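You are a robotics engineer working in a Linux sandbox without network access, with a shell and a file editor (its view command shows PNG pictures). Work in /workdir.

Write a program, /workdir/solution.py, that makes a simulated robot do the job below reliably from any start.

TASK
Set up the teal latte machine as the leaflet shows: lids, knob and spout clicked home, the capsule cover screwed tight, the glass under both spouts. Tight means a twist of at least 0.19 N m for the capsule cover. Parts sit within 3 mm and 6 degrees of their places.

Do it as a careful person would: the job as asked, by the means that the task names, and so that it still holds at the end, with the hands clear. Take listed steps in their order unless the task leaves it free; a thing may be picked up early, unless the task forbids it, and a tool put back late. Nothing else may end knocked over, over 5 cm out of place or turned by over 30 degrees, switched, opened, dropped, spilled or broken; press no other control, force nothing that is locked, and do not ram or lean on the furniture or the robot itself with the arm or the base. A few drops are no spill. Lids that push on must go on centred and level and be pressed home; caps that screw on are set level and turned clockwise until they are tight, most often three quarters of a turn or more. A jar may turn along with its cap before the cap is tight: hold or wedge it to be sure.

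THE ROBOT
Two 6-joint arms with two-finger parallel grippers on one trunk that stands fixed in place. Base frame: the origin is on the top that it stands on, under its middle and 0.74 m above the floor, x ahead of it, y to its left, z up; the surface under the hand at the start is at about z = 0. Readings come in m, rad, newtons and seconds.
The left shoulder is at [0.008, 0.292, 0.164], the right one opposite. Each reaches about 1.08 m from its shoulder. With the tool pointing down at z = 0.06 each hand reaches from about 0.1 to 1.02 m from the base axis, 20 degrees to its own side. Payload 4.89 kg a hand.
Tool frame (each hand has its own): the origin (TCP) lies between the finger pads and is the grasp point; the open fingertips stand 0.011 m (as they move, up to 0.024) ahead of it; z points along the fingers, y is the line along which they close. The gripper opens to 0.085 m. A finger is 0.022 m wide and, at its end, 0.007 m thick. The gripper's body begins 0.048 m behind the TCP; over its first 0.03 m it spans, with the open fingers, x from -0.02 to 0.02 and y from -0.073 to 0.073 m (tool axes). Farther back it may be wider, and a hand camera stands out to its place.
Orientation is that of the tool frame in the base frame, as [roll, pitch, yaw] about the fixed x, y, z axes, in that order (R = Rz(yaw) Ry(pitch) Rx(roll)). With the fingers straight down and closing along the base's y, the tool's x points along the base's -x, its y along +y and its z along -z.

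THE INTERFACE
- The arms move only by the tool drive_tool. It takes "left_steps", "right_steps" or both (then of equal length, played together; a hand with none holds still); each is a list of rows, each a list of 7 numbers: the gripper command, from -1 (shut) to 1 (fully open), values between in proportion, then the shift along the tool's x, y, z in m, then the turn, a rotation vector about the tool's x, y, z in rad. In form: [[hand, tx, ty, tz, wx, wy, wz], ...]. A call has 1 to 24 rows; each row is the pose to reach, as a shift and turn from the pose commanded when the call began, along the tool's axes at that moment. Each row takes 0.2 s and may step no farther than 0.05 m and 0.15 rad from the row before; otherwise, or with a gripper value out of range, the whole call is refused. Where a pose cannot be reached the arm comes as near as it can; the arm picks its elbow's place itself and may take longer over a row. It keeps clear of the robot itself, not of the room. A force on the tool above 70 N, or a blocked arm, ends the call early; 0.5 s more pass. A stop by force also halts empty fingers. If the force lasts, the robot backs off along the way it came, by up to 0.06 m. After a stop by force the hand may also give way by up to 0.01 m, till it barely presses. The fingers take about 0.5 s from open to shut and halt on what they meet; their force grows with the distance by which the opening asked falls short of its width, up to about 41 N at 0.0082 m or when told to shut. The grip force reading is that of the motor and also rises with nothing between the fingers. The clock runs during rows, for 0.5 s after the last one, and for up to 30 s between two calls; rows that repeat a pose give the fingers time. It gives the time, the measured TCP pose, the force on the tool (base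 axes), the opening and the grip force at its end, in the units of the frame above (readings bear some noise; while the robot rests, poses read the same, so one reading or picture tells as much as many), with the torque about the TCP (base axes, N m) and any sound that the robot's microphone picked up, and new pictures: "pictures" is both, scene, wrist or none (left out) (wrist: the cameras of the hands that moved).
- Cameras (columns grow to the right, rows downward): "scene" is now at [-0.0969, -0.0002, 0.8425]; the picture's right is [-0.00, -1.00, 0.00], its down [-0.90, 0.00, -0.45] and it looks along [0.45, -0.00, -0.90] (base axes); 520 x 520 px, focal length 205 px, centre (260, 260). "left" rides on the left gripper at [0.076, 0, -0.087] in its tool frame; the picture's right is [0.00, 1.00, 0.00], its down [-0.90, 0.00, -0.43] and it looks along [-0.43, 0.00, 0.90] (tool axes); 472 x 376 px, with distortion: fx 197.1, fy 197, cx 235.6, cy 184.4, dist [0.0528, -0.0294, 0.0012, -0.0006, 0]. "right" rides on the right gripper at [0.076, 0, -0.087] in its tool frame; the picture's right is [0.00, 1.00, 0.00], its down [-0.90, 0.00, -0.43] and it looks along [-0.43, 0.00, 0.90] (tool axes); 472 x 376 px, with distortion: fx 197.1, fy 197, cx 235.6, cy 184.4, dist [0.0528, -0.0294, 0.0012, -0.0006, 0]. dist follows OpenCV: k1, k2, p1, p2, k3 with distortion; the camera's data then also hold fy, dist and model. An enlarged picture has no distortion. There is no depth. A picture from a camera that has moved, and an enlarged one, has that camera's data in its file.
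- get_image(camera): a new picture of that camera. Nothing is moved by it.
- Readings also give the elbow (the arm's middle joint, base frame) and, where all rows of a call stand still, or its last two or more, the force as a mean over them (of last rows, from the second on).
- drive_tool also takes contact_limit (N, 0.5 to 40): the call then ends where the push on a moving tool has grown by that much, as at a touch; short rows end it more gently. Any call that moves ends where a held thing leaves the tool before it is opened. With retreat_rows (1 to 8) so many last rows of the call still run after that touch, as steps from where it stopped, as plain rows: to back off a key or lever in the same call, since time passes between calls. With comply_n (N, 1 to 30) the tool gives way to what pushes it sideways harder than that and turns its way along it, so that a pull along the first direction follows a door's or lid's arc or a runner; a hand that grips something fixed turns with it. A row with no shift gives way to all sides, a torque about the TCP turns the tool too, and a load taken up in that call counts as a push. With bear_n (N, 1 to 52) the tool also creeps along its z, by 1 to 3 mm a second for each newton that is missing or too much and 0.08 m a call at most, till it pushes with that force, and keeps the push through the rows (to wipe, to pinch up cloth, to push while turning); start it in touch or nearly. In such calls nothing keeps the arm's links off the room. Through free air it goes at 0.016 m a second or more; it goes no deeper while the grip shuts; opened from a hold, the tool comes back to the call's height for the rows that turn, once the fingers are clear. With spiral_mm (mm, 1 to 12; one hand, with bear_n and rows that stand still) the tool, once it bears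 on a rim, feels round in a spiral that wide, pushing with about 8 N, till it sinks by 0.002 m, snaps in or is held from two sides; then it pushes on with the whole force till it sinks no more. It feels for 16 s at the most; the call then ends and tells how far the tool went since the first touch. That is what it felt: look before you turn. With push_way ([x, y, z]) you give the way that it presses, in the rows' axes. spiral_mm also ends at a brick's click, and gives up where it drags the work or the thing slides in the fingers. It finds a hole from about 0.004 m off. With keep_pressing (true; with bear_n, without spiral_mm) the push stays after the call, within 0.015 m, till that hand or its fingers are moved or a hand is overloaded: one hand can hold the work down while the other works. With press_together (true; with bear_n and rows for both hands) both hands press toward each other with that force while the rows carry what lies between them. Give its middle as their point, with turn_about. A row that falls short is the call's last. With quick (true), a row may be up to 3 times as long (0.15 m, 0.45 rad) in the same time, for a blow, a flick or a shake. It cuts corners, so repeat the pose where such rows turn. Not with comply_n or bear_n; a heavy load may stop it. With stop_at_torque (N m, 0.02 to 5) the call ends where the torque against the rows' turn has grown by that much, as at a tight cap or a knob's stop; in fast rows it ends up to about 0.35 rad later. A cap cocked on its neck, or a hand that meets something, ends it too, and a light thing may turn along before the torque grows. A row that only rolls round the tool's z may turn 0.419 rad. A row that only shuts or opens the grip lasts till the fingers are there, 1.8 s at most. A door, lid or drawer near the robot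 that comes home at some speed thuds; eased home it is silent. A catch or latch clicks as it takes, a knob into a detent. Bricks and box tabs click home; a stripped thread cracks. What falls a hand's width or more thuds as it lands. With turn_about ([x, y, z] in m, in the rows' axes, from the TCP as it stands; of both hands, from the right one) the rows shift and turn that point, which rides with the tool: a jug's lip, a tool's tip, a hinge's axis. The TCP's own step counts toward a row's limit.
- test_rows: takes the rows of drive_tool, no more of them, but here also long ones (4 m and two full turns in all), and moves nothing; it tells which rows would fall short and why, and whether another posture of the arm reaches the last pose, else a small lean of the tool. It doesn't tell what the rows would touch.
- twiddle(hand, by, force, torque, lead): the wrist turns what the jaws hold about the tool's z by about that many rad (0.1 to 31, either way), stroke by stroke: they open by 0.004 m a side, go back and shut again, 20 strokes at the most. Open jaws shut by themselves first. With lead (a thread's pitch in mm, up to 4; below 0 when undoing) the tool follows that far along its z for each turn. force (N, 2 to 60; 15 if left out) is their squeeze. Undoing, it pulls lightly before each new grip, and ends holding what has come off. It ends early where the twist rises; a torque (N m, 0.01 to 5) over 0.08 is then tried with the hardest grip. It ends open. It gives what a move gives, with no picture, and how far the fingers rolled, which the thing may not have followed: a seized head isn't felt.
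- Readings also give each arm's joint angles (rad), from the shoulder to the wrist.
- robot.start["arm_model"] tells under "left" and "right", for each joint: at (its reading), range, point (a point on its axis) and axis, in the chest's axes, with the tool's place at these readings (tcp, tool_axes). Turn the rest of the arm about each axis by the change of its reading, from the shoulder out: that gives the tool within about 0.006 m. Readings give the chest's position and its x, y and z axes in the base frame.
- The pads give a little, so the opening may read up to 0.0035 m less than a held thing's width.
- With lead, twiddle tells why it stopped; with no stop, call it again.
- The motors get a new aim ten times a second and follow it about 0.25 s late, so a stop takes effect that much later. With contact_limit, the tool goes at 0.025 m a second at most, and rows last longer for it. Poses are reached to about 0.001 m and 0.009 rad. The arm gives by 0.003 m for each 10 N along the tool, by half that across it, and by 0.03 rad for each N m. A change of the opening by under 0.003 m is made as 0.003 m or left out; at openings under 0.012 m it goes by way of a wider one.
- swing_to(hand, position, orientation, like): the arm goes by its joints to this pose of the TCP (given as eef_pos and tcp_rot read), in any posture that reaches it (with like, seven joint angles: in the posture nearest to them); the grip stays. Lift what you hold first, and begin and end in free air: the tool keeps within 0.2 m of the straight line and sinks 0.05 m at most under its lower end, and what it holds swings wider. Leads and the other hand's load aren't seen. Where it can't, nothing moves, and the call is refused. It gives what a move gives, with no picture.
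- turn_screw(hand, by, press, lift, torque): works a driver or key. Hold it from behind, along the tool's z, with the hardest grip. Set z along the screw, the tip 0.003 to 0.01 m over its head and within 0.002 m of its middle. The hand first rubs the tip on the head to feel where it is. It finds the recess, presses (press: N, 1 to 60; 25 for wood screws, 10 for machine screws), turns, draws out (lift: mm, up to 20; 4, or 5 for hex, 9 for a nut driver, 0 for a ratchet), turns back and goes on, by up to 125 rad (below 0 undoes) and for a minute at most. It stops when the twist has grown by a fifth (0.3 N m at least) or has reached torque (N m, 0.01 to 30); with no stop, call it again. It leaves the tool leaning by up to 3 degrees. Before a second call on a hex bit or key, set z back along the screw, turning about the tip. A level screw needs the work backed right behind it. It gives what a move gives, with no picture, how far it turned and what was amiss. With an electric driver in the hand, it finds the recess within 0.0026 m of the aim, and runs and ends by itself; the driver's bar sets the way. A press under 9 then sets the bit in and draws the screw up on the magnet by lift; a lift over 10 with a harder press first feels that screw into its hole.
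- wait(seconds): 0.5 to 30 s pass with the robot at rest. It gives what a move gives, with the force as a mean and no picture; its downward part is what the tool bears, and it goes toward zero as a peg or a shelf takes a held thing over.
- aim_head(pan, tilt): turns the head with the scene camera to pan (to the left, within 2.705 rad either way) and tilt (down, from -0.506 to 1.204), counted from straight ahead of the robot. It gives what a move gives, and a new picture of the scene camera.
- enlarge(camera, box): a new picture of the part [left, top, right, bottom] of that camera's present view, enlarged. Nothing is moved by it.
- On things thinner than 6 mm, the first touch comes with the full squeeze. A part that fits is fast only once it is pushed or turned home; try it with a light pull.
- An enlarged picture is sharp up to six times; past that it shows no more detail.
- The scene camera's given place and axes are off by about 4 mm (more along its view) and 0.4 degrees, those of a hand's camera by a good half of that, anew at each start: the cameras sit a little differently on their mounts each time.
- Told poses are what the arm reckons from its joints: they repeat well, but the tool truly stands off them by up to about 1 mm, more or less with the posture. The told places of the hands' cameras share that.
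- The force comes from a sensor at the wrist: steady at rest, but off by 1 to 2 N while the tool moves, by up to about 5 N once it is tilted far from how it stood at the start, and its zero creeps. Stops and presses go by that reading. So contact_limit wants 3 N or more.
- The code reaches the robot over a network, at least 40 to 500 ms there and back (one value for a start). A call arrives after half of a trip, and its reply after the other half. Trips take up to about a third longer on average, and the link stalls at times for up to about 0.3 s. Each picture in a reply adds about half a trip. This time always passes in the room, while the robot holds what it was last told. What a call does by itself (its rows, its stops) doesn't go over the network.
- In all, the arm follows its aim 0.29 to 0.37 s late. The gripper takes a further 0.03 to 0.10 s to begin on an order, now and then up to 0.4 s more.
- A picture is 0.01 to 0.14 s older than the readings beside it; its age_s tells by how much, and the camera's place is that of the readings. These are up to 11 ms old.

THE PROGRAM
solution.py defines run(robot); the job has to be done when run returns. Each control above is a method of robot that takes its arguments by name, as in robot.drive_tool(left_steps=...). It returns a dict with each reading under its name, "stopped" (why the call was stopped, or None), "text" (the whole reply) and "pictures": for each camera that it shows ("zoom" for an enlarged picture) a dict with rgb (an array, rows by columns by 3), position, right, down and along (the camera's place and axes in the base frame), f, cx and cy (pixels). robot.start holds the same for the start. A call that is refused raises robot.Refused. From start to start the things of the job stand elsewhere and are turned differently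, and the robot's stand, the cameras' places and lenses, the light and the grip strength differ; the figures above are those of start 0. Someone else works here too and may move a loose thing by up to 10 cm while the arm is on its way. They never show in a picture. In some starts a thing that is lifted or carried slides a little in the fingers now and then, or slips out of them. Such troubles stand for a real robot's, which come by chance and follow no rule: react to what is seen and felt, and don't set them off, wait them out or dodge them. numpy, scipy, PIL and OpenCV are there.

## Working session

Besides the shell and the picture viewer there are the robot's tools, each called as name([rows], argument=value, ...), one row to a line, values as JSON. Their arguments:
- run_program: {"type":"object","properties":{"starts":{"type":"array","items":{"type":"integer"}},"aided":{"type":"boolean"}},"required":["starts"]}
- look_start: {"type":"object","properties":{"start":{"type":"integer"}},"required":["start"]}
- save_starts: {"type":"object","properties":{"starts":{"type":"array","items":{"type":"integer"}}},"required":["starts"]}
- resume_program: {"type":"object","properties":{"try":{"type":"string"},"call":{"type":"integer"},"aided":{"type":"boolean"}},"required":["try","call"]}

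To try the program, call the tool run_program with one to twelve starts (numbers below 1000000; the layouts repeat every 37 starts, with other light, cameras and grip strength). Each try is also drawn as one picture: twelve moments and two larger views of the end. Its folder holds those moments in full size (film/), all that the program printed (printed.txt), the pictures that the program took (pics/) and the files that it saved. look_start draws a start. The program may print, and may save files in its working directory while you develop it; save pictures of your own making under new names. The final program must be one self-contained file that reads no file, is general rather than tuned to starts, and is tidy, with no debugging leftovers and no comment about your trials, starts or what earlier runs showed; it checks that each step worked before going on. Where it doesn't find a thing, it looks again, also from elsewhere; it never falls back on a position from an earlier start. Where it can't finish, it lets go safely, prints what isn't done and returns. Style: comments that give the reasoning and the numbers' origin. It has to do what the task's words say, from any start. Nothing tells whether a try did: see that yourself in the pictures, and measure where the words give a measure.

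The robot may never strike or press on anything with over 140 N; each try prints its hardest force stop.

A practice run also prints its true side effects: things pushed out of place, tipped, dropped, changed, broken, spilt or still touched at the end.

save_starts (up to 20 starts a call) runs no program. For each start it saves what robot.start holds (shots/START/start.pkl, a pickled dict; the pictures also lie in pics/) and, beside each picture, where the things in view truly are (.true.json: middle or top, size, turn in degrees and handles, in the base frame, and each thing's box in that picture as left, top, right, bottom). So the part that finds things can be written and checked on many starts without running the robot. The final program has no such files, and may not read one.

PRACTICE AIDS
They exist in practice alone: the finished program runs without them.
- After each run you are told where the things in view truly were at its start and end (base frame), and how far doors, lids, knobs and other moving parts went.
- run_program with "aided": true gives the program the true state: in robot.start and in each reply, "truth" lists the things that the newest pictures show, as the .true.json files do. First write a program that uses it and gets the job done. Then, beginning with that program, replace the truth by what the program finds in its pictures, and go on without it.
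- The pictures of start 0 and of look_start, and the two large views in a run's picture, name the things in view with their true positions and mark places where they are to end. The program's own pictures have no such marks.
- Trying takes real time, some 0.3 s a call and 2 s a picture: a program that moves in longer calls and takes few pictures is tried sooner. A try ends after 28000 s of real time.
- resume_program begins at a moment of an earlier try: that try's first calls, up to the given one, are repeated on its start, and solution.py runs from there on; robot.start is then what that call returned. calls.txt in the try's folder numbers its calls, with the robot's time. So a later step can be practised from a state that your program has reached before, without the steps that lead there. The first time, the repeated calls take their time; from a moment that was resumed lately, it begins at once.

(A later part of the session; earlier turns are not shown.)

```bash
cd /workdir && cat src/j_job.py
```

```text
# ---------------------------------------------------------------- the job

# A shape that lies right has 0.6 to 0.9 of its edges met, one that lies wrong less than half.
SEEN = .5
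# Where a part lands on its seat's rim, it is tried at these offsets (m), in steps smaller than the tightest fit.
# The fingers centre it between them, so it is likelier to be off along the pads (x).
PECKS = sorted(((.9 * MM * (i + j % 2 / 2), .8 * MM * j) for i in range(-5, 5) for j in range(-3, 4)),
               key=lambda peck: math.hypot(peck[0] / 1.6, peck[1]))[:40]


class Job(Surveyor):

    # --- measuring

    def measure(self, hand, part):
        """Put a loose part's place right by a close look, or give it up if it isn't there."""
        pose = self.places[part]
        self.places[part], met = locate(self.look(hand, apply(pose, part.shape.hull)), part, pose)
        if met < .45:
            self.lose(part, pose)
            raise Trouble(f'the {part.name} does not show where it was')

    def measure_load(self, hand):
        """See how the load sits in the fingers, where it may have slid. If the picture doesn't tell, touch will."""
        part, pose = hand.load[0], hand.load_pose
        view = self.look(hand, apply(pose, part.shape.hull), .02)
        x, y, z = apply(hand.pose, (0, 0, fingertip(hand.width) - 7 * MM))
        pads = standing(x, y, hand.pads_yaw, z)
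        found, met = seek(view, part.shape, pose, BY_ITS_HEAD if part in IN_BLOCK else IN_HAND, pads)
        if met > .4:
            hand.load = part, inv(hand.pose) @ found

    def measure_seat(self, hand, part):
        """The seat as this camera sees it from here.

        The load is measured from the same place, so the errors of camera and arm cancel out.
        """
        host = self.places[part.host]
        reach = max(part.radius + .015, .045)
        mouth = apply(host @ part.seat, [(x, y, part.depth) for x in (-reach, reach) for y in (-reach, reach)])
        view = self.look(hand, mouth, 0)
        # By itself a dark or a clear host can mislead, so the machine is first fitted with all that sits on it.
        seen = inv(view.pose) @ host
        x, met = fit([(view, thing.shape, lambda x, there=inv(host) @ self.places[thing]: seen @ nudge(x) @ there)
                      for thing in (MACHINE, *self.seated)], AS_A_WHOLE, (5, 3, 2, 1.2, .8, .8))
        # If the machine has just been found anew, it is this picture that is poor.
        if met < .4 and not self.failures[MACHINE, part]:
            self.failures[MACHINE, part] += 1
            self.lose(MACHINE, self.places[MACHINE])
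            raise Trouble('the machine does not show where it was')
        closer, met = refit(view, part.host.shape, host @ nudge(x), WITH_PLAY, (2, 1, .8, .8))
        return self.seat_of(part, closer if met > SEEN else host @ nudge(x))

    # --- taking

    def take(self, plan):
        part, hand, width = plan.part, plan.hand, plan.grip.width
        self.travel(self.other(hand), plan.rest)
        self.travel(hand, hover(part, self.places[part], plan.tool))
        self.jaws(hand, opened(width))
        self.measure(hand, part)
        goal = self.places[part] @ plan.tool
        self.go(hand, hover(part, self.places[part], plan.tool))
        self.line(hand, goal, contact_limit=5)
        # The lowest grips leave only a millimetre under the fingers, so a touch at the very end is the bench.
        if norm(hand.pose[:3, 3] - goal[:3, 3]) > 3 * MM:
            self.lose(part, self.places[part])
            raise Trouble(f'the fingers met something on their way down to the {part.name}')
        # Someone may have moved it meanwhile, so the last look comes just before the fingers shut.
        self.measure(hand, part)
        pose = self.places[part]
        self.settle(hand, pose @ plan.tool, within=.4 * MM)
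        # The capsule is thin and gets half the squeeze.
        self.jaws(hand, width - (4 * MM if part is CAPSULE else 10 * MM))
        if not hand.opening + MM < hand.width < width + 2 * MM:
            self.jaws(hand, opened(width))
            self.lose(part, pose)
            raise Trouble(f'the fingers did not meet the {part.name}')
        hand.load = part, inv(hand.pose) @ self.places.pop(part)
        self.go(hand, hover(part, pose, plan.tool), .012)
        self.measure_load(hand)

    # --- placing

    def set_down(self, hand, spot):
        """Lower the load onto this spot of the bench till it touches, or into its hole in the block, and let go."""
        part = hand.load[0]
        self.travel(hand, hand.carrying_to(self.way_in(part, spot)[0]), .05)
        self.measure_load(hand)
        if on_bench(part, spot):
            self.go(hand, hand.carrying_to(raised(spot, 8 * MM)), 8 * MM, contact_limit=5)
            self.line(hand, hand.carrying_to(raised(spot, -.02)), 2 * MM, contact_limit=4)
        else:
            self.insert(hand, part, spot)
        pose = kept_level(part, spot, hand.load_pose)
        try:
            self.let_go(hand)
        finally:
            self.places[part] = pose
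            # What is laid on its side may roll or tip, and has to be found anew.
            if fallen(pose) or part in self.dropped:
                self.dropped.add(part)
                self.lose(part, pose)

    def put(self, plan):
        part, hand = plan.part, plan.hand
        self.travel(self.other(hand), plan.rest)
        # The machine may have been moved meanwhile, by up to 0.1 m.
        self.travel(hand, hand.carrying_to(self.way_in(part, self.seat_of(part) @ plan.spin)[0]), .11)
        self.measure_load(hand)
        goal = self.measure_seat(hand, part) @ plan.spin
        self.insert(hand, part, goal)
        try:
            if part is COVER:
                self.screw(hand)
            elif part.catch and plan.grip in part.grips:
                # The pads hold some 25 N along them before they slide.
                self.press(hand, 18)
        finally:
            # Whatever goes wrong now, a pull at the part would take its host along.
            self.let_go(hand)
        self.places[part] = goal
        self.finish(hand, part, shift(*self.places[MACHINE][:3, 1] * TRAY_OUT * (part is TRAY)) @ goal)

    def finish(self, hand, part, home):
        """Bring a part that has entered its seat to this pose, and check it."""
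        if part is TRAY:
            self.slide_tray(hand)
        elif part.catch and part is not COVER and not self.fast:
            self.press_with_fingertips(hand, part)
        self.places[part] = home
        self.check(hand, part, home)

    def insert(self, hand, part, goal):
        """Lower the load till it lies in its seat, or on its catch. Where it meets the rim, try beside."""
        def entered():
            """The glass just stands on the grid. Other parts must be about halfway from rim to catch."""
            slack = np.clip(.4 * (part.depth - part.catch), 2 * MM, 5 * MM) if part.depth else 5 * MM
            return hand.load_pose[2, 3] - goal[2, 3] < part.catch + slack

        # A push on the rim of a wide part would tip it in the fingers; a thin stem may rub as it goes in.
        limit = 7 if part in (TUBE, KNOB, SPOUT) else 4
        for peck in PECKS[:1] * 2 + PECKS[1:] * bool(part.depth):
            _, entry, there = self.way_in(part, shift(*apply(turn(z=hand.pads_yaw), (*peck, 0))) @ goal)
            self.go(hand, hand.carrying_to(entry), 8 * MM, contact_limit=5)
            self.settle(hand, hand.carrying_to(entry), hand.load[1][:3, 3])
            self.line(hand, hand.carrying_to(raised(there, -3 * MM)), 1.5 * MM, contact_limit=limit)
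            if not entered():
                self.measure_load(hand)
            if entered():
                return
            self.go(hand, raised(hand.pose, entry[2, 3] - hand.load_pose[2, 3]), 5 * MM)
        raise Trouble(f'the {part.name} does not go into its seat')

    def press(self, hand, force):
        """Push down till there is a click or this force. The arm gives, so that 3 mm add 7 N."""
        start, free, asked = hand.pose, hand.force[2], 0
        while not self.fast and hand.force[2] - free < force and asked < (force / 2 + 3) * MM:
            asked += 3 * MM
            if self.drive(hand, [raised(hand.pose, -k * MM) for k in (1, 2, 3, 3, 3)])['stopped']:
                return
        if asked:
            # Rows count from the pose that was asked for: this only takes the strain off the arm.
            self.line(hand, raised(hand.pose, asked - (start[2, 3] - hand.pose[2, 3])), 4 * MM)

    def press_with_fingertips(self, hand, part):
        """Push a part home from above, with more than the 45 N that the stiffest catch takes."""
        way = self.fingertip_press(hand, part)
        if way is None:
            raise Trouble(f'no room to press the {part.name} home')
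        self.jaws(hand, 0)
        self.travel(hand, way[0])
        for _ in range(2):
            self.go(hand, raised(way[1], 6 * MM), contact_limit=5)
            self.line(hand, raised(way[1], -4 * MM), 1.5 * MM, contact_limit=4)
            self.press(hand, 50)
            self.go(hand, way[0])
            if self.fast:
                return

    def screw(self, hand):
        """Turn the cover till it is tight: 0.3 N m, half as much again as is asked for."""
        rolled = 0
        for _ in range(4):
            text = self.call('twiddle', hand=hand.side, by=6.3, force=25, torque=.3, lead=2)['text']
            rolled += float(re.search(r'rolled: ([-\d.]+)', text)[1])
            if 'torque asked' in text:
                break
        self.fast = 'torque asked' in text and rolled > 1.5 * math.pi
        if not self.fast:
            # Tight after less than three quarters of a turn, it sits cocked; never tight, it has missed the thread.
            self.call('twiddle', hand=hand.side, by=-min(rolled, 9) - 2, force=25, lead=-2)
            raise Trouble('the capsule cover has not run down its thread')

    def let_go(self, hand):
        if hand.load:
            self.places[hand.load[0]], hand.load = hand.load_pose, None
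        self.jaws(hand, opened(hand.width + MM))
        self.go(hand, backed(hand.pose), .012)

    def slide_tray(self, hand):
        way = self.tray_push(hand, self.places)
        if way is None:
            raise Trouble('no room to push the drip tray in')
        above, before, home = way
        self.jaws(hand, 0)
        self.travel(hand, above)
        self.go(hand, before, contact_limit=5)
        self.line(hand, between(before, home, 1.12), 2.5 * MM, contact_limit=5)
        self.go(hand, between(hand.pose, before, .3))
        self.go(hand, raised(hand.pose, .06))

    def check(self, hand, part, goal):
        """See that a part has stayed in its seat, if need be by a second look from elsewhere."""
        if hand.opening < .01:
            self.jaws(hand, .085)
        # The cover's handle may have come to point anywhere.
        spins = part.turns[:12] if part is COVER else [np.eye(4)]
        view = self.look(hand, apply(goal, part.shape.hull))
        for again in (False, True):
            view = again and self.go_and_see(hand, part, goal, .012, distance=.25) or view
            pose = max((goal @ spin for spin in spins), key=lambda pose: refit(view, part.shape, pose, LET_GO[0])[1])
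            found, met = seek(view, part.shape, pose, LET_GO, middle_of(part, pose), doubt=.08)
            off = inv(goal) @ found
            # Without a click, only its height can tell that a part is past its catch. The cover has to be tight.
            past = not part.catch or part is not COVER and off[2, 3] < part.catch / 2
            askew = lean_of(off) if len(part.turns) > 2 else norm(rotvec(off))
            placed = met > .4 and norm(off[:2, 3]) < 2.4 * MM and abs(off[2, 3]) < 3 * MM and askew < 4.5 * DEG
            if placed and past or self.fast and (placed or again):
                # What looks the same turned by half counts as unturned, since further seats go by its axes.
                seat = self.places[part.host] @ part.seat
                self.places[part] = seat @ turn(z=yaw_of(inv(seat) @ found) * (part is COVER))
                self.seated.append(part)
                return
        self.places[part] = found
        if met < SEEN:
            self.lose(part, goal)
        raise Trouble(f'the {part.name} does not sit in its place')

    # --- the whole job

    def back_off(self):
        """Bring a hand that is among things out into free air: up, back along itself, or out of the bay."""
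        for hand in self.hands:
            space = self.space(hand)
            if space.gaps(hand.joints, hand.width, hand.load)[0] < .015 or hand.pose[2, 3] < .12:
                ways = [.07 * UP, -.07 * hand.pose[:3, 2], (-.07, 0, 2 * MM)]
                lines = [chain([hand.pose, shift(*way) @ hand.pose], 5)[1:] for way in ways]
                best = max(lines, key=lambda line: space.gaps(hand.solve(line), hand.width, hand.load).sum())
                self.line(hand, best[-1], .01, contact_limit=10)

    def choose(self, part):
        """The plan that puts a part in, or that makes way for it; if need be, with both arms out of the way."""
        for _ in range(2):
            if plan := self.plan(part) or self.detour(part):
                return plan
            self.retire(*self.hands)
        return None

    def home_of(self, part):
        """Where a part that has entered its seat, and is not held, has to end; or None."""
        for spin in part.turns if part in self.places else ():
            seat = self.places[part.host] @ part.seat
            x, y, z = apply(inv(seat), self.places[part][:3, 3])
            if (abs(x) < 4 * MM and -4 * MM - TRAY_OUT * (part is TRAY) < y < 4 * MM and z < part.catch + 3 * MM
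                    and norm(rotvec(inv(seat @ spin) @ self.places[part])) < 10 * DEG):
                return seat @ spin
        return None

    def hand_on(self, plan, tries):
        """Bring a load to where it was to go, by what is known now; or else set it down, to be taken afresh."""
        onward = self.plan(plan.part, plan.spot, plan) if tries < (4 if plan.part in IN_BLOCK else 2) else None
        if onward and onward.spot is None:
            self.put(onward)
        elif onward:
            self.travel(self.other(plan.hand), onward.rest)
            self.set_down(plan.hand, onward.spot @ onward.spin)
        elif (spot := self.parking(plan.hand)) is not None:
            self.set_down(plan.hand, spot)
        else:
            self.retire(*self.hands)
            raise Trouble(f'no room to set the {plan.part.name} down')

    def install(self, part):
        """Take a part to its seat and bring it home, setting aside what is in the way."""
        plan, tries, troubled, self.fast = None, 0, False, False
        for _ in range(30):
            try:
                if troubled:
                    self.back_off()
                troubled = False
                self.survey(part)
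                if plan and plan.hand.load:
                    self.hand_on(plan, tries)
                # What will not go home at the second time is taken out and put in afresh.
                elif plan and (home := self.home_of(part)) is not None and (self.fast or tries < 2):
                    self.finish(plan.hand, part, home)
                else:
                    plan, tries = self.choose(part), 0
                    if not plan:
                        break
                    self.take(plan)
            except Trouble as trouble:
                print(f'Trouble: {trouble}.')
                troubled, tries = True, tries + 1
                if plan:
                    self.failures.update([(plan.hand, plan.grip), (plan.hand, plan.part)])
                if max(self.failures[MACHINE], self.failures[part]) > 2:
                    break
            if part in self.seated:
                return
        raise Trouble(f'the {part.name} could not be fitted')

    def wind_up(self):
        """Set down what is still held, and bring the hands clear."""
        self.wary |= bool(self.missing())
        for hand in sorted(self.hands, key=lambda hand: not hand.load):
            try:
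                self.back_off()
                if hand.load and (spot := self.parking(hand)) is not None:
                    self.set_down(hand, spot)
                self.retire(hand)
            except Trouble as trouble:
                print(f'Trouble: {trouble}.')


def run(robot):
    job = Job(robot)
    try:
        for part in PARTS:
            job.install(part)
    except Exception as trouble:
        # Whatever the reason, the hands must not be left holding something, or among the things.
        print(f'Giving up: {trouble}.')
    job.wind_up()
    left = [part.name for part in PARTS if part not in job.seated]
    print(f'Not fitted: {", ".join(left)}.' if left else 'The latte machine is set up.')
```

```bash
cd /workdir && cat src/c_kit.py
```

```text
# ------------------------------------------------------------- the gripper
# Sizes in mm and tool axes, measured in pictures that one hand took of the other.

def fingertip(width):
    """How far the fingertips stand ahead of the TCP: they swing on links of 57 mm."""
    return .0245 - .0572 + math.sqrt(.0572 ** 2 - (width / 2 - .005) ** 2)


def finger_joints(width):
    """Half the opening, the fingertip's z, and the (y, z) of the joints of a finger's links."""
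    half, tip = width / 2 / MM, fingertip(width) / MM
    knuckle = np.array([57, -64]) + np.array([7, -25]) * width / .085
    return half, tip, np.array([(13, -80), (half + 8, tip - 43), (half + 26, tip - 51), knuckle, (35, -90)])


@functools.lru_cache
def hand_shape(width):
    """What the hand hides from the cameras."""
    half, tip, joints = finger_joints(width)
    shape = Shape().body(18, 34, 12, [(-100, 0), (-50, 4)], edges=None).drum(38, [(-200, 0), (-100, 0)], edges=None)
    for side in (-1, 1):
        shape.box(10.5, 3.3, tip - 38, tip - 1, (0, side * (half + 4)), edges=None)
        shape.box(8, 3, tip - 40, tip - 6, (0, side * (half + 10)), edges=None)
        for (a, b), depth in zip(zip(joints, joints[1:]), (18, 13, 13, 13)):
            y, z = b - a
            frame = shift(0, side * a[0] * MM, a[1] * MM) @ turn(x=math.atan2(-side * y, z))
            shape.box(depth, 6, -3, math.hypot(y, z) + 3, frame=frame, edges=None)
    return shape


@functools.lru_cache
def hand_balls(width):
    """Balls (x, y, z, radius in m) that fill the hand: those of the fingers, and the rest."""
    half, tip, joints = finger_joints(width)
    fingers = [(x, half + 3.5, tip - z, 3.5) for x in (-7.5, 0, 7.5) for z in (3.5, 11, 21, 33)]
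    fingers += [(x, half + 8, tip - z, 5) for x in (-3, 3) for z in (11, 21, 33)]
    body = [(x, *(a + (b - a) * share), 8) for (a, b), depth in zip(zip(joints, joints[1:]), (12, 7, 7, 7))
            for x in (-depth, depth) for share in (.5, 1)]
    body += [(0, 9, -64, 17), (0, 25, -84, 19)]
    fingers, body = (np.vstack([side, np.multiply(side, (1, -1, 1, 1))]) for side in (fingers, body))
    body = np.vstack([body, [(0, 0, -z, 40) for z in (115, 140, 170, 200)],
                      [(-42, 0, -95, 18), (-42, 0, -112, 18), (82, 0, -99, 21), (54, 0, -108, 12)]])
    return fingers * MM, body * MM


@dataclass(eq=False)
class Grip:
    """The tool's pose in a part's frame, the part's width there, the tilt in degrees, and how little it is liked."""
    tool: np.ndarray
    width: float
    tilt: float
    cost: float


def tool_at(point, yaw, tilt, width):
    """The tool with its fingertips' middle at this point.

    With yaw and tilt 0 the fingers point down and close along y, with the camera towards -x;
    a tilt leans the hand towards its camera's side.
    """
    return shift(*point) @ turn(z=yaw) @ turn(y=math.pi - tilt) @ shift(z=-fingertip(width))


def grips(width, low, yaws=(0,), tilts=(0, 15, -15, 30, -30, 45, -45), ahead=(0,), best_tilt=0, cost=0):
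    """Ways to hold a part where it is this wide, with no fingertip lower than 'low' (mm).

    Yaws and tilts are in degrees; 'ahead' moves the fingertips along the pads' width.
    """
    out = []
    for yaw, tilt, step in itertools.product(yaws, tilts, ahead):
        # The lower corner of a tilted pad, which is 22 mm wide, sets the height.
        point = apply(turn(z=yaw * DEG), [step * MM, 0, (low + 11 * abs(math.sin(tilt * DEG))) * MM])
        out.append(Grip(tool_at(point, yaw * DEG, tilt * DEG, width * MM), width * MM, abs(tilt),
                        cost + abs(tilt - best_tilt) / 15))
    return out


def slanted(width, height, yaws=(0,), tilts=(45, 60, 90, 120, 135, 180), up=0):
    """Ways to hold a fallen part, with the fingertips at this height of its axis (mm), tilted to either side.

    Going from one slant to the opposite one, the hand turns the part by a quarter. 'up' moves the pads
    along their width, away from the bench. Pads that stand square reach 4 mm past the axis.
    """
    return [Grip(tool_at((0, 0, height * MM), yaw * DEG, tilt * DEG, width * MM)
                 @ shift(up * MM * np.sign(tilt), 0, 4 * MM * (tilt % 90 == 0)),
                 width * MM, abs(tilt), abs(abs(tilt) % 90 - 45) / 30)
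            for yaw in yaws for tilt in {*tilts, *np.negative(tilts)} - {-180}]


def endwise(width, middle, past, tilts=(0,)):
    """Ways to hold a fallen part with the fingers closing along its axis, at this point (x, z) and so far past it (mm).

    They serve to take it away from what it has rolled against.
    """
    return [Grip(shift(middle[0] * MM, 0, middle[1] * MM) @ turn(x=side * 90 * DEG) @ grip.tool, grip.width, 90, grip.cost)
            for side in (1, -1) for grip in grips(width, -past, (0, 180), tilts, cost=2)]


# ----------------------------------------------------- the machine's parts
# All sizes (mm) were measured in the hand cameras' pictures. A thing's frame stands under
# its middle; the machine's x runs to its right and its y to its back.

class Thing:
    """period: the turn after which it looks the same (0: round). colours: what it looks like.

    rests: how it stands on the bench, with a span of headings. What looks nearly the same turned by half
    is tried in both halves. falls: the same for the ways in which it may lie after a fall.
    """

    def __init__(self, name, shape, period=2 * math.pi, colours=()):
        self.name, self.shape, self.period, self.colours = name, shape, period, colours
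        self.height = shape.samples[:, 2].max(initial=0)
        self.radius = np.hypot(*shape.samples[:, :2].T).max(initial=0)
        self.rests = [(np.eye(4), (start, min(start + math.pi, period))) for start in np.arange(0, period or 1, math.pi)]
        self.falls = []


class Part(Thing):
    """A thing that has a seat on a host.

    depth: how far (mm) it sinks between first entering the seat and being home. catch: the last
    stretch of that, which takes a push or a thread.
    """

    def __init__(self, name, shape, period, colours, grips, host, seat, depth, catch=0, round_=False):
        super().__init__(name, shape, period, colours)
        self.grips, self.host = grips, host
        self.seat, self.depth, self.catch = shift(*np.multiply(seat, MM)), depth * MM, catch * MM
        # The turns that make no difference to a grip or to the seat.
        self.turns = [turn(z=a) for a in np.arange(0, 6.28, 15 * DEG if round_ or not period else period)]
        self.fallen_grips = []

    def may_fall(self, attitudes, fallen_grips):
        """Note how it may come to lie, as (roll, pitch, spin about its own axis) in degrees, and how it is held then."""
        self.fallen_grips = fallen_grips
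        for roll, pitch, spin in np.multiply(attitudes, DEG):
            pose = turn(roll, pitch) @ turn(z=spin)
            points = apply(pose, self.shape.samples[:, :3])
            middle = (points.min(0) + points.max(0)) / 2
            upside_down = lean_of(pose) > 179 * DEG
            self.falls.append((shift(-middle[0], -middle[1], -points[:, 2].min()) @ pose,
                               (0, self.period if upside_down else 2 * math.pi)))


def machine_shape():
    shape = Shape()
    for half, middle in ((58.5, -84.5), (55.5, 87.5)):
        shape.box(half, 85, 3, 28, (middle, 0), hides=False)
    shape.box(29, 47, 3, 28, (3, 38), edges=None, hides=False).line([(-26, -9), (32, -9)], 28)
    shape.box(143, 85, 0, 4, edges=None)
    shape.mark(38.7, 28.2, 0, 28, (95, -45)).mark(43.7, 28.2, 0, 28, (-91, 20)).ring(8, 13, (-91, 20), 1)
    shape.body(41.5, 41.5, 5, [(28, 0), (172, 0), (174, .8), (175, 2.5)], (3, 38), edges='outline')
    shape.body(34, 21, 3, [(138, 0), (172, 0), (173.5, .6), (174.5, 2)], (3, -23.5), edges='outline')
    shape.drum(7, [(127, 3), (138, 0)], (3, -35), edges=None)
    shape.drum(22.5, [(175, 0), (183, 0)], (3, 25.2), edges=None, hides=False)
    shape.ring(22.5, 183, (3, 25.2), 1).ring(20.5, 183, (3, 25.2), -1)
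    for i, j in itertools.product(range(-2, 3), repeat=2):
        shape.mark(1.3, 1.3, 0, 175, (3 + 4.7 * i, 25.2 + 4.7 * j), -1)
    return shape


def grid_shape():
    shape = Shape()
    for slot in range(6):
        shape.mark(19.3, 2, 0, 14, (0, (slot - 2.5) * 9.5))
    # Each slot fits the next one too, so the slots must not outvote the outline.
    shape.samples[:, 14] *= np.where(np.abs(shape.samples[:, 3]) > .5, .2, 1)
    return shape.box(28, 37, 6, 14).box(24.5, 33.5, 0, 5.5, edges='outline')


def vessel_shape(half, height):
    """A clear box with walls of 2.5 mm, whose rim is lighter than its surroundings."""
    shape = Shape(clear=True).body(half, 27, 4, [(0, 0), (height, 0)], edges='outline')
    return shape.mark(half, 27, 4, height, tone=1).mark(half - 2.5, 24.5, 2, height, tone=-1)


def frothing_lid_shape():
    shape = Shape().box(38, 27.5, 6, 30).box(34.3, 23.6, 0, 6, edges='outline')
    for hole in ((-26, -13), (14, 4)):
        shape.ring(8.3, 30, hole, -1).ring(6, 30, hole, 1).ring(4.8, 30, hole, -1)
    return shape


MACHINE = Thing('machine', machine_shape(), colours=('teal',))
TRAY = Part('drip tray',
            Shape().body(28, 37, 4, [(0, 2), (2, 0), (23.3, 0), (24, .7)], edges='outline').mark(26, 35, 2, 24),
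            math.pi, ('grey',),
            grips(56, 6, (90,), (12, 20, 28, 0), (-30,), 12) + grips(56, 6, (90,), (-24, -32), (30,), -24, 1.5)
            + grips(56, 6, (90,), cost=2) + grips(74, 6, cost=2),
            MACHINE, (3, -45, 8), 20)
GRID = Part('drip grid', grid_shape(), math.pi, ('grey', 'cream'),
            grips(56, 7, (90,), (12, 18, 26, 34), (-24, -14), 18) + grips(56, 7, (90,), (-34, -42), (24, 14), -34, 1.5)
            + grips(56, 7, (90,), (0,), cost=2) + grips(74, 7, cost=2),
            TRAY, (0, 0, 18), 6)
TANK = Part('water tank', vessel_shape(42.5, 140), math.pi, ('clear',),
            grips(54, 108), MACHINE, (-91, 20, 13), 15)
TANK_LID = Part('tank lid',
                Shape().body(43, 27.5, 2, [(6, 1), (7, 0), (11, 0), (12, 1)], edges='outline')
                .body(21.5, 6, 2.5, [(12, 0), (24.5, 0), (26, 1.5)], edges='outline')
                .box(39.3, 23.7, 0, 6, edges='outline'),
                math.pi, ('grey',), grips(12, 13.5) + grips(43, 13.5, (90,), cost=1.5), TANK, (0, 0, 134), 6, catch=2)
CAPSULE = Part('capsule',
               Shape().drum(18.3, [(0, 0), (1, 0)], edges='outline')
               .drum(14.7, [(1, 0), (23, 2.6), (26, 4.2)], edges='outline').ring(10.5, 26),
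               0, ('purple',), grips(26.5, 10), MACHINE, (3, 25.2, 175), 8)
COVER = Part('capsule cover',
             Shape().drum(27.5, [(0, 0), (32, 0), (34, 2.1)], edges='outline').ring(25.4, 34)
             .body(21.2, 5, 2, [(34, 0), (45, 0), (46, 1)], edges='outline'),
             math.pi, ('grey',), grips(55, 12, tilts=(0, 20, -20)), MACHINE, (3, 25.2, 175), 8, catch=3.3,
             round_=True)
CONTAINER = Part('milk container', vessel_shape(37.5, 95), math.pi, ('clear',),
                 grips(54, 63) + grips(75, 63, (90,), cost=2), MACHINE, (95, -45, 13), 15)
FROTHING_LID = Part('frothing lid', frothing_lid_shape(), 2 * math.pi, ('cream',),
                    grips(55, 9, (0, 180)) + grips(76, 9, (90, 270), cost=2), CONTAINER, (0, 0, 89), 6, catch=2)
TUBE = Part('suction tube',
            Shape().drum(4.3, [(0, 0), (111, 0)], edges='outline').drum(8.05, [(111, 0), (125, 0)]).ring(2, 125, tone=-1),
            0, ('grey', 'cream'), grips(16, 112.5), FROTHING_LID, (14, 4, -81), 111)
KNOB = Part('froth knob',
            Shape().drum(14, [(0, 0), (20, 0), (22, 2)], edges='outline').ring(12, 22).ring(9, 0, face=-1),
            0, ('brown',), grips(28, 4), TUBE, (0, 0, 111), 14, catch=2)
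SPOUT = Part('milk spout',
             Shape().drum(4.3, [(0, 0), (12, 0)], edges='outline')
             .drum(7.9, [(12, 0), (28.2, 0), (30, 1.8)], edges='outline').ring(6.1, 30)
             .rod(4, (0, 0, 20.5), (-46, 0, 17), edges='outline').rod(4, (-46, 0, 17), (-53, 0, 4), edges='outline'),
             2 * math.pi, ('grey',), grips(16, 14.5, (0, 180)), FROTHING_LID, (-26, -13, 18), 12, catch=2)
GLASS = Part('glass',
             Shape(clear=True).drum(27.75, [(0, 5.4), (76.3, 0)], edges='outline')
             .ring(27.75, 76.3, tone=1).ring(24.7, 76.3, tone=-1).ring(19.8, 6.5, tone=1),
             0, ('clear',), grips(52.5, 42, (0,), (-70, -60, -52, -45, -38, 45, 55, 0), best_tilt=-60),
             GRID, (0, -1, 14), 0)
# The leaflet's order.
PARTS = [TRAY, GRID, TANK, TANK_LID, CAPSULE, COVER, CONTAINER, FROTHING_LID, TUBE, KNOB, SPOUT, GLASS]

# The attitudes follow from the shapes. The grid and the tank lid don't stay on their edges: let go
# at 75 degrees, they tip over onto their feet.
FLAT_SIDES = [(90, 0, 0), (0, 90, 0), (180, 0, 0)]
TRAY.may_fall(FLAT_SIDES, slanted(56, 12, (90,)) + slanted(74, 12))
GRID.may_fall([(75, 0, 0), (180, 0, 0)], slanted(56, 4.5, (90,), (135,)) + slanted(56, 3, (90,), (120,))
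              + slanted(56, 9, (90,), (180,)) + slanted(74, 9, tilts=(180,)))
TANK.may_fall(FLAT_SIDES, slanted(54, 115, tilts=(45, 90)) + slanted(54, 25, tilts=(135, 180)))
TANK_LID.may_fall([(75, 0, 0), (0, 75, 0), (147, 0, 0), (180, 0, 0)], slanted(55, 9, tilts=(120, 135, 180))
                  + slanted(78.6, -3, (90,), (130,)) + slanted(78.6, 1, (90,), (180,)))
CAPSULE.may_fall([(0, 105.7, 0), (0, 180, 0)],
                 slanted(26.5, 15, tilts=(45, 60, 75)) + slanted(36.6, 9, tilts=(135, 150, 180)))
COVER.may_fall([(0, 90, spin) for spin in (0, 45, 90, 135)] + [(0, 150, 90), (0, 180, 0)],
               slanted(55, 18) + endwise(46, (0, 23), 3))
CONTAINER.may_fall(FLAT_SIDES, slanted(54, 70, tilts=(45, 90)) + slanted(75, 70, (90,), (45, 90))
                   + slanted(54, 25, tilts=(135, 180)))
FROTHING_LID.may_fall(FLAT_SIDES + [(-90, 0, 0), (0, -90, 0)], slanted(55, 18, (0, 180)) + slanted(76, 18, (90, 270)))
TUBE.may_fall([(0, 88.1, 0)], slanted(16, 118.4, tilts=(60,), up=-2) + slanted(16, 117, tilts=(90,))
              + [grip for height in (30, 60, 90) for grip in slanted(8.6, height, tilts=(90,))])
KNOB.may_fall([(0, 90, 0), (0, 180, 0)], slanted(28, 11) + endwise(22, (0, 11), 3))
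# On its side, the spout is turned by the 4 mm of its head that stand above its arm. From its head it is
# brought onto its side by way of a stand with the arm up, from which it rolls over.
SPOUT.may_fall([(90, 0, 4.3), (-90, 0, -4.3), (0, 98, 0), (0, 192, 0)],
               slanted(15.8, 24.6, (90, 270), (30, 38), up=4) + slanted(15.8, 21, tilts=(45, 140, 180))
               + endwise(30, (0, 15), 5, (0, 25, -25)) + endwise(8, (-27, 18.5), 4.5, (0, 25, -25)))
GLASS.may_fall([(0, 86, 0), (0, 180, 0)], slanted(52.5, 50, tilts=(45, 90)) + slanted(48, 24, tilts=(135, 180))
               + endwise(76, (0, 38), 3))

# The tube and the spout are stuck in a wooden block, at these places; the spout sags in its hole.
BLOCK = Thing('drying block', Shape().box(40, 20, 0, 36, (22.5, 0)).box(22.5, 20, 0, 26, (-40, 0)), colours=('brown',))
IN_BLOCK = {TUBE: shift(.0465, 0, .006), SPOUT: shift(-.0023, 0, .024) @ turn(y=-3 * DEG)}
TUBE.rests = SPOUT.rests = []

# The leaflet (A3) leans back by 28 degrees on a riser. Its stand also tells where the
# bench's walls and the pendant lamp are, and from where on the bench belongs to the neighbouring job.
LEAFLET = Thing('leaflet', Shape().box(210, 1, 0, 301, frame=shift(0, -.0925, .1) @ turn(x=-28.3 * DEG))
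                .box(220, 103, 0, 100, (0, -3), edges=None), colours=('grey', 'cream'))
LEAFLET.rests = [(np.eye(4), (-120 * DEG, -60 * DEG))]
ROOM = Thing('room', Shape().box(100, 900, 0, 1500, (-710, 0), edges=None).box(1500, 100, 0, 1500, (0, 195), edges=None)
             .box(300, 60, 0, 75, (740, -200), edges=None).box(300, 120, 0, 380, (880, 0), edges=None)
             .box(200, 400, 0, 200, (990, -300), edges=None)
             .drum(320, [(725, 0), (1400, 0)], (285, -630), edges=None, hides=False))

# In the base frame: the bench's top, and the mast of the scene camera.
BENCH = Thing('bench', Shape().box(2000, 2000, -100, 0, edges=None, hides=False))
MAST = Thing('mast', Shape().drum(58, [(0, 0), (42, 0)], edges=None).box(98, 31, 0, 118, (-15, 0), edges=None)
             .rod(30, (-8, 0, 100), (-100, 0, 500), edges=None)
             .rod(45, (-100, 0, 500), (-130, 0, 900), edges=None, hides=False))
```

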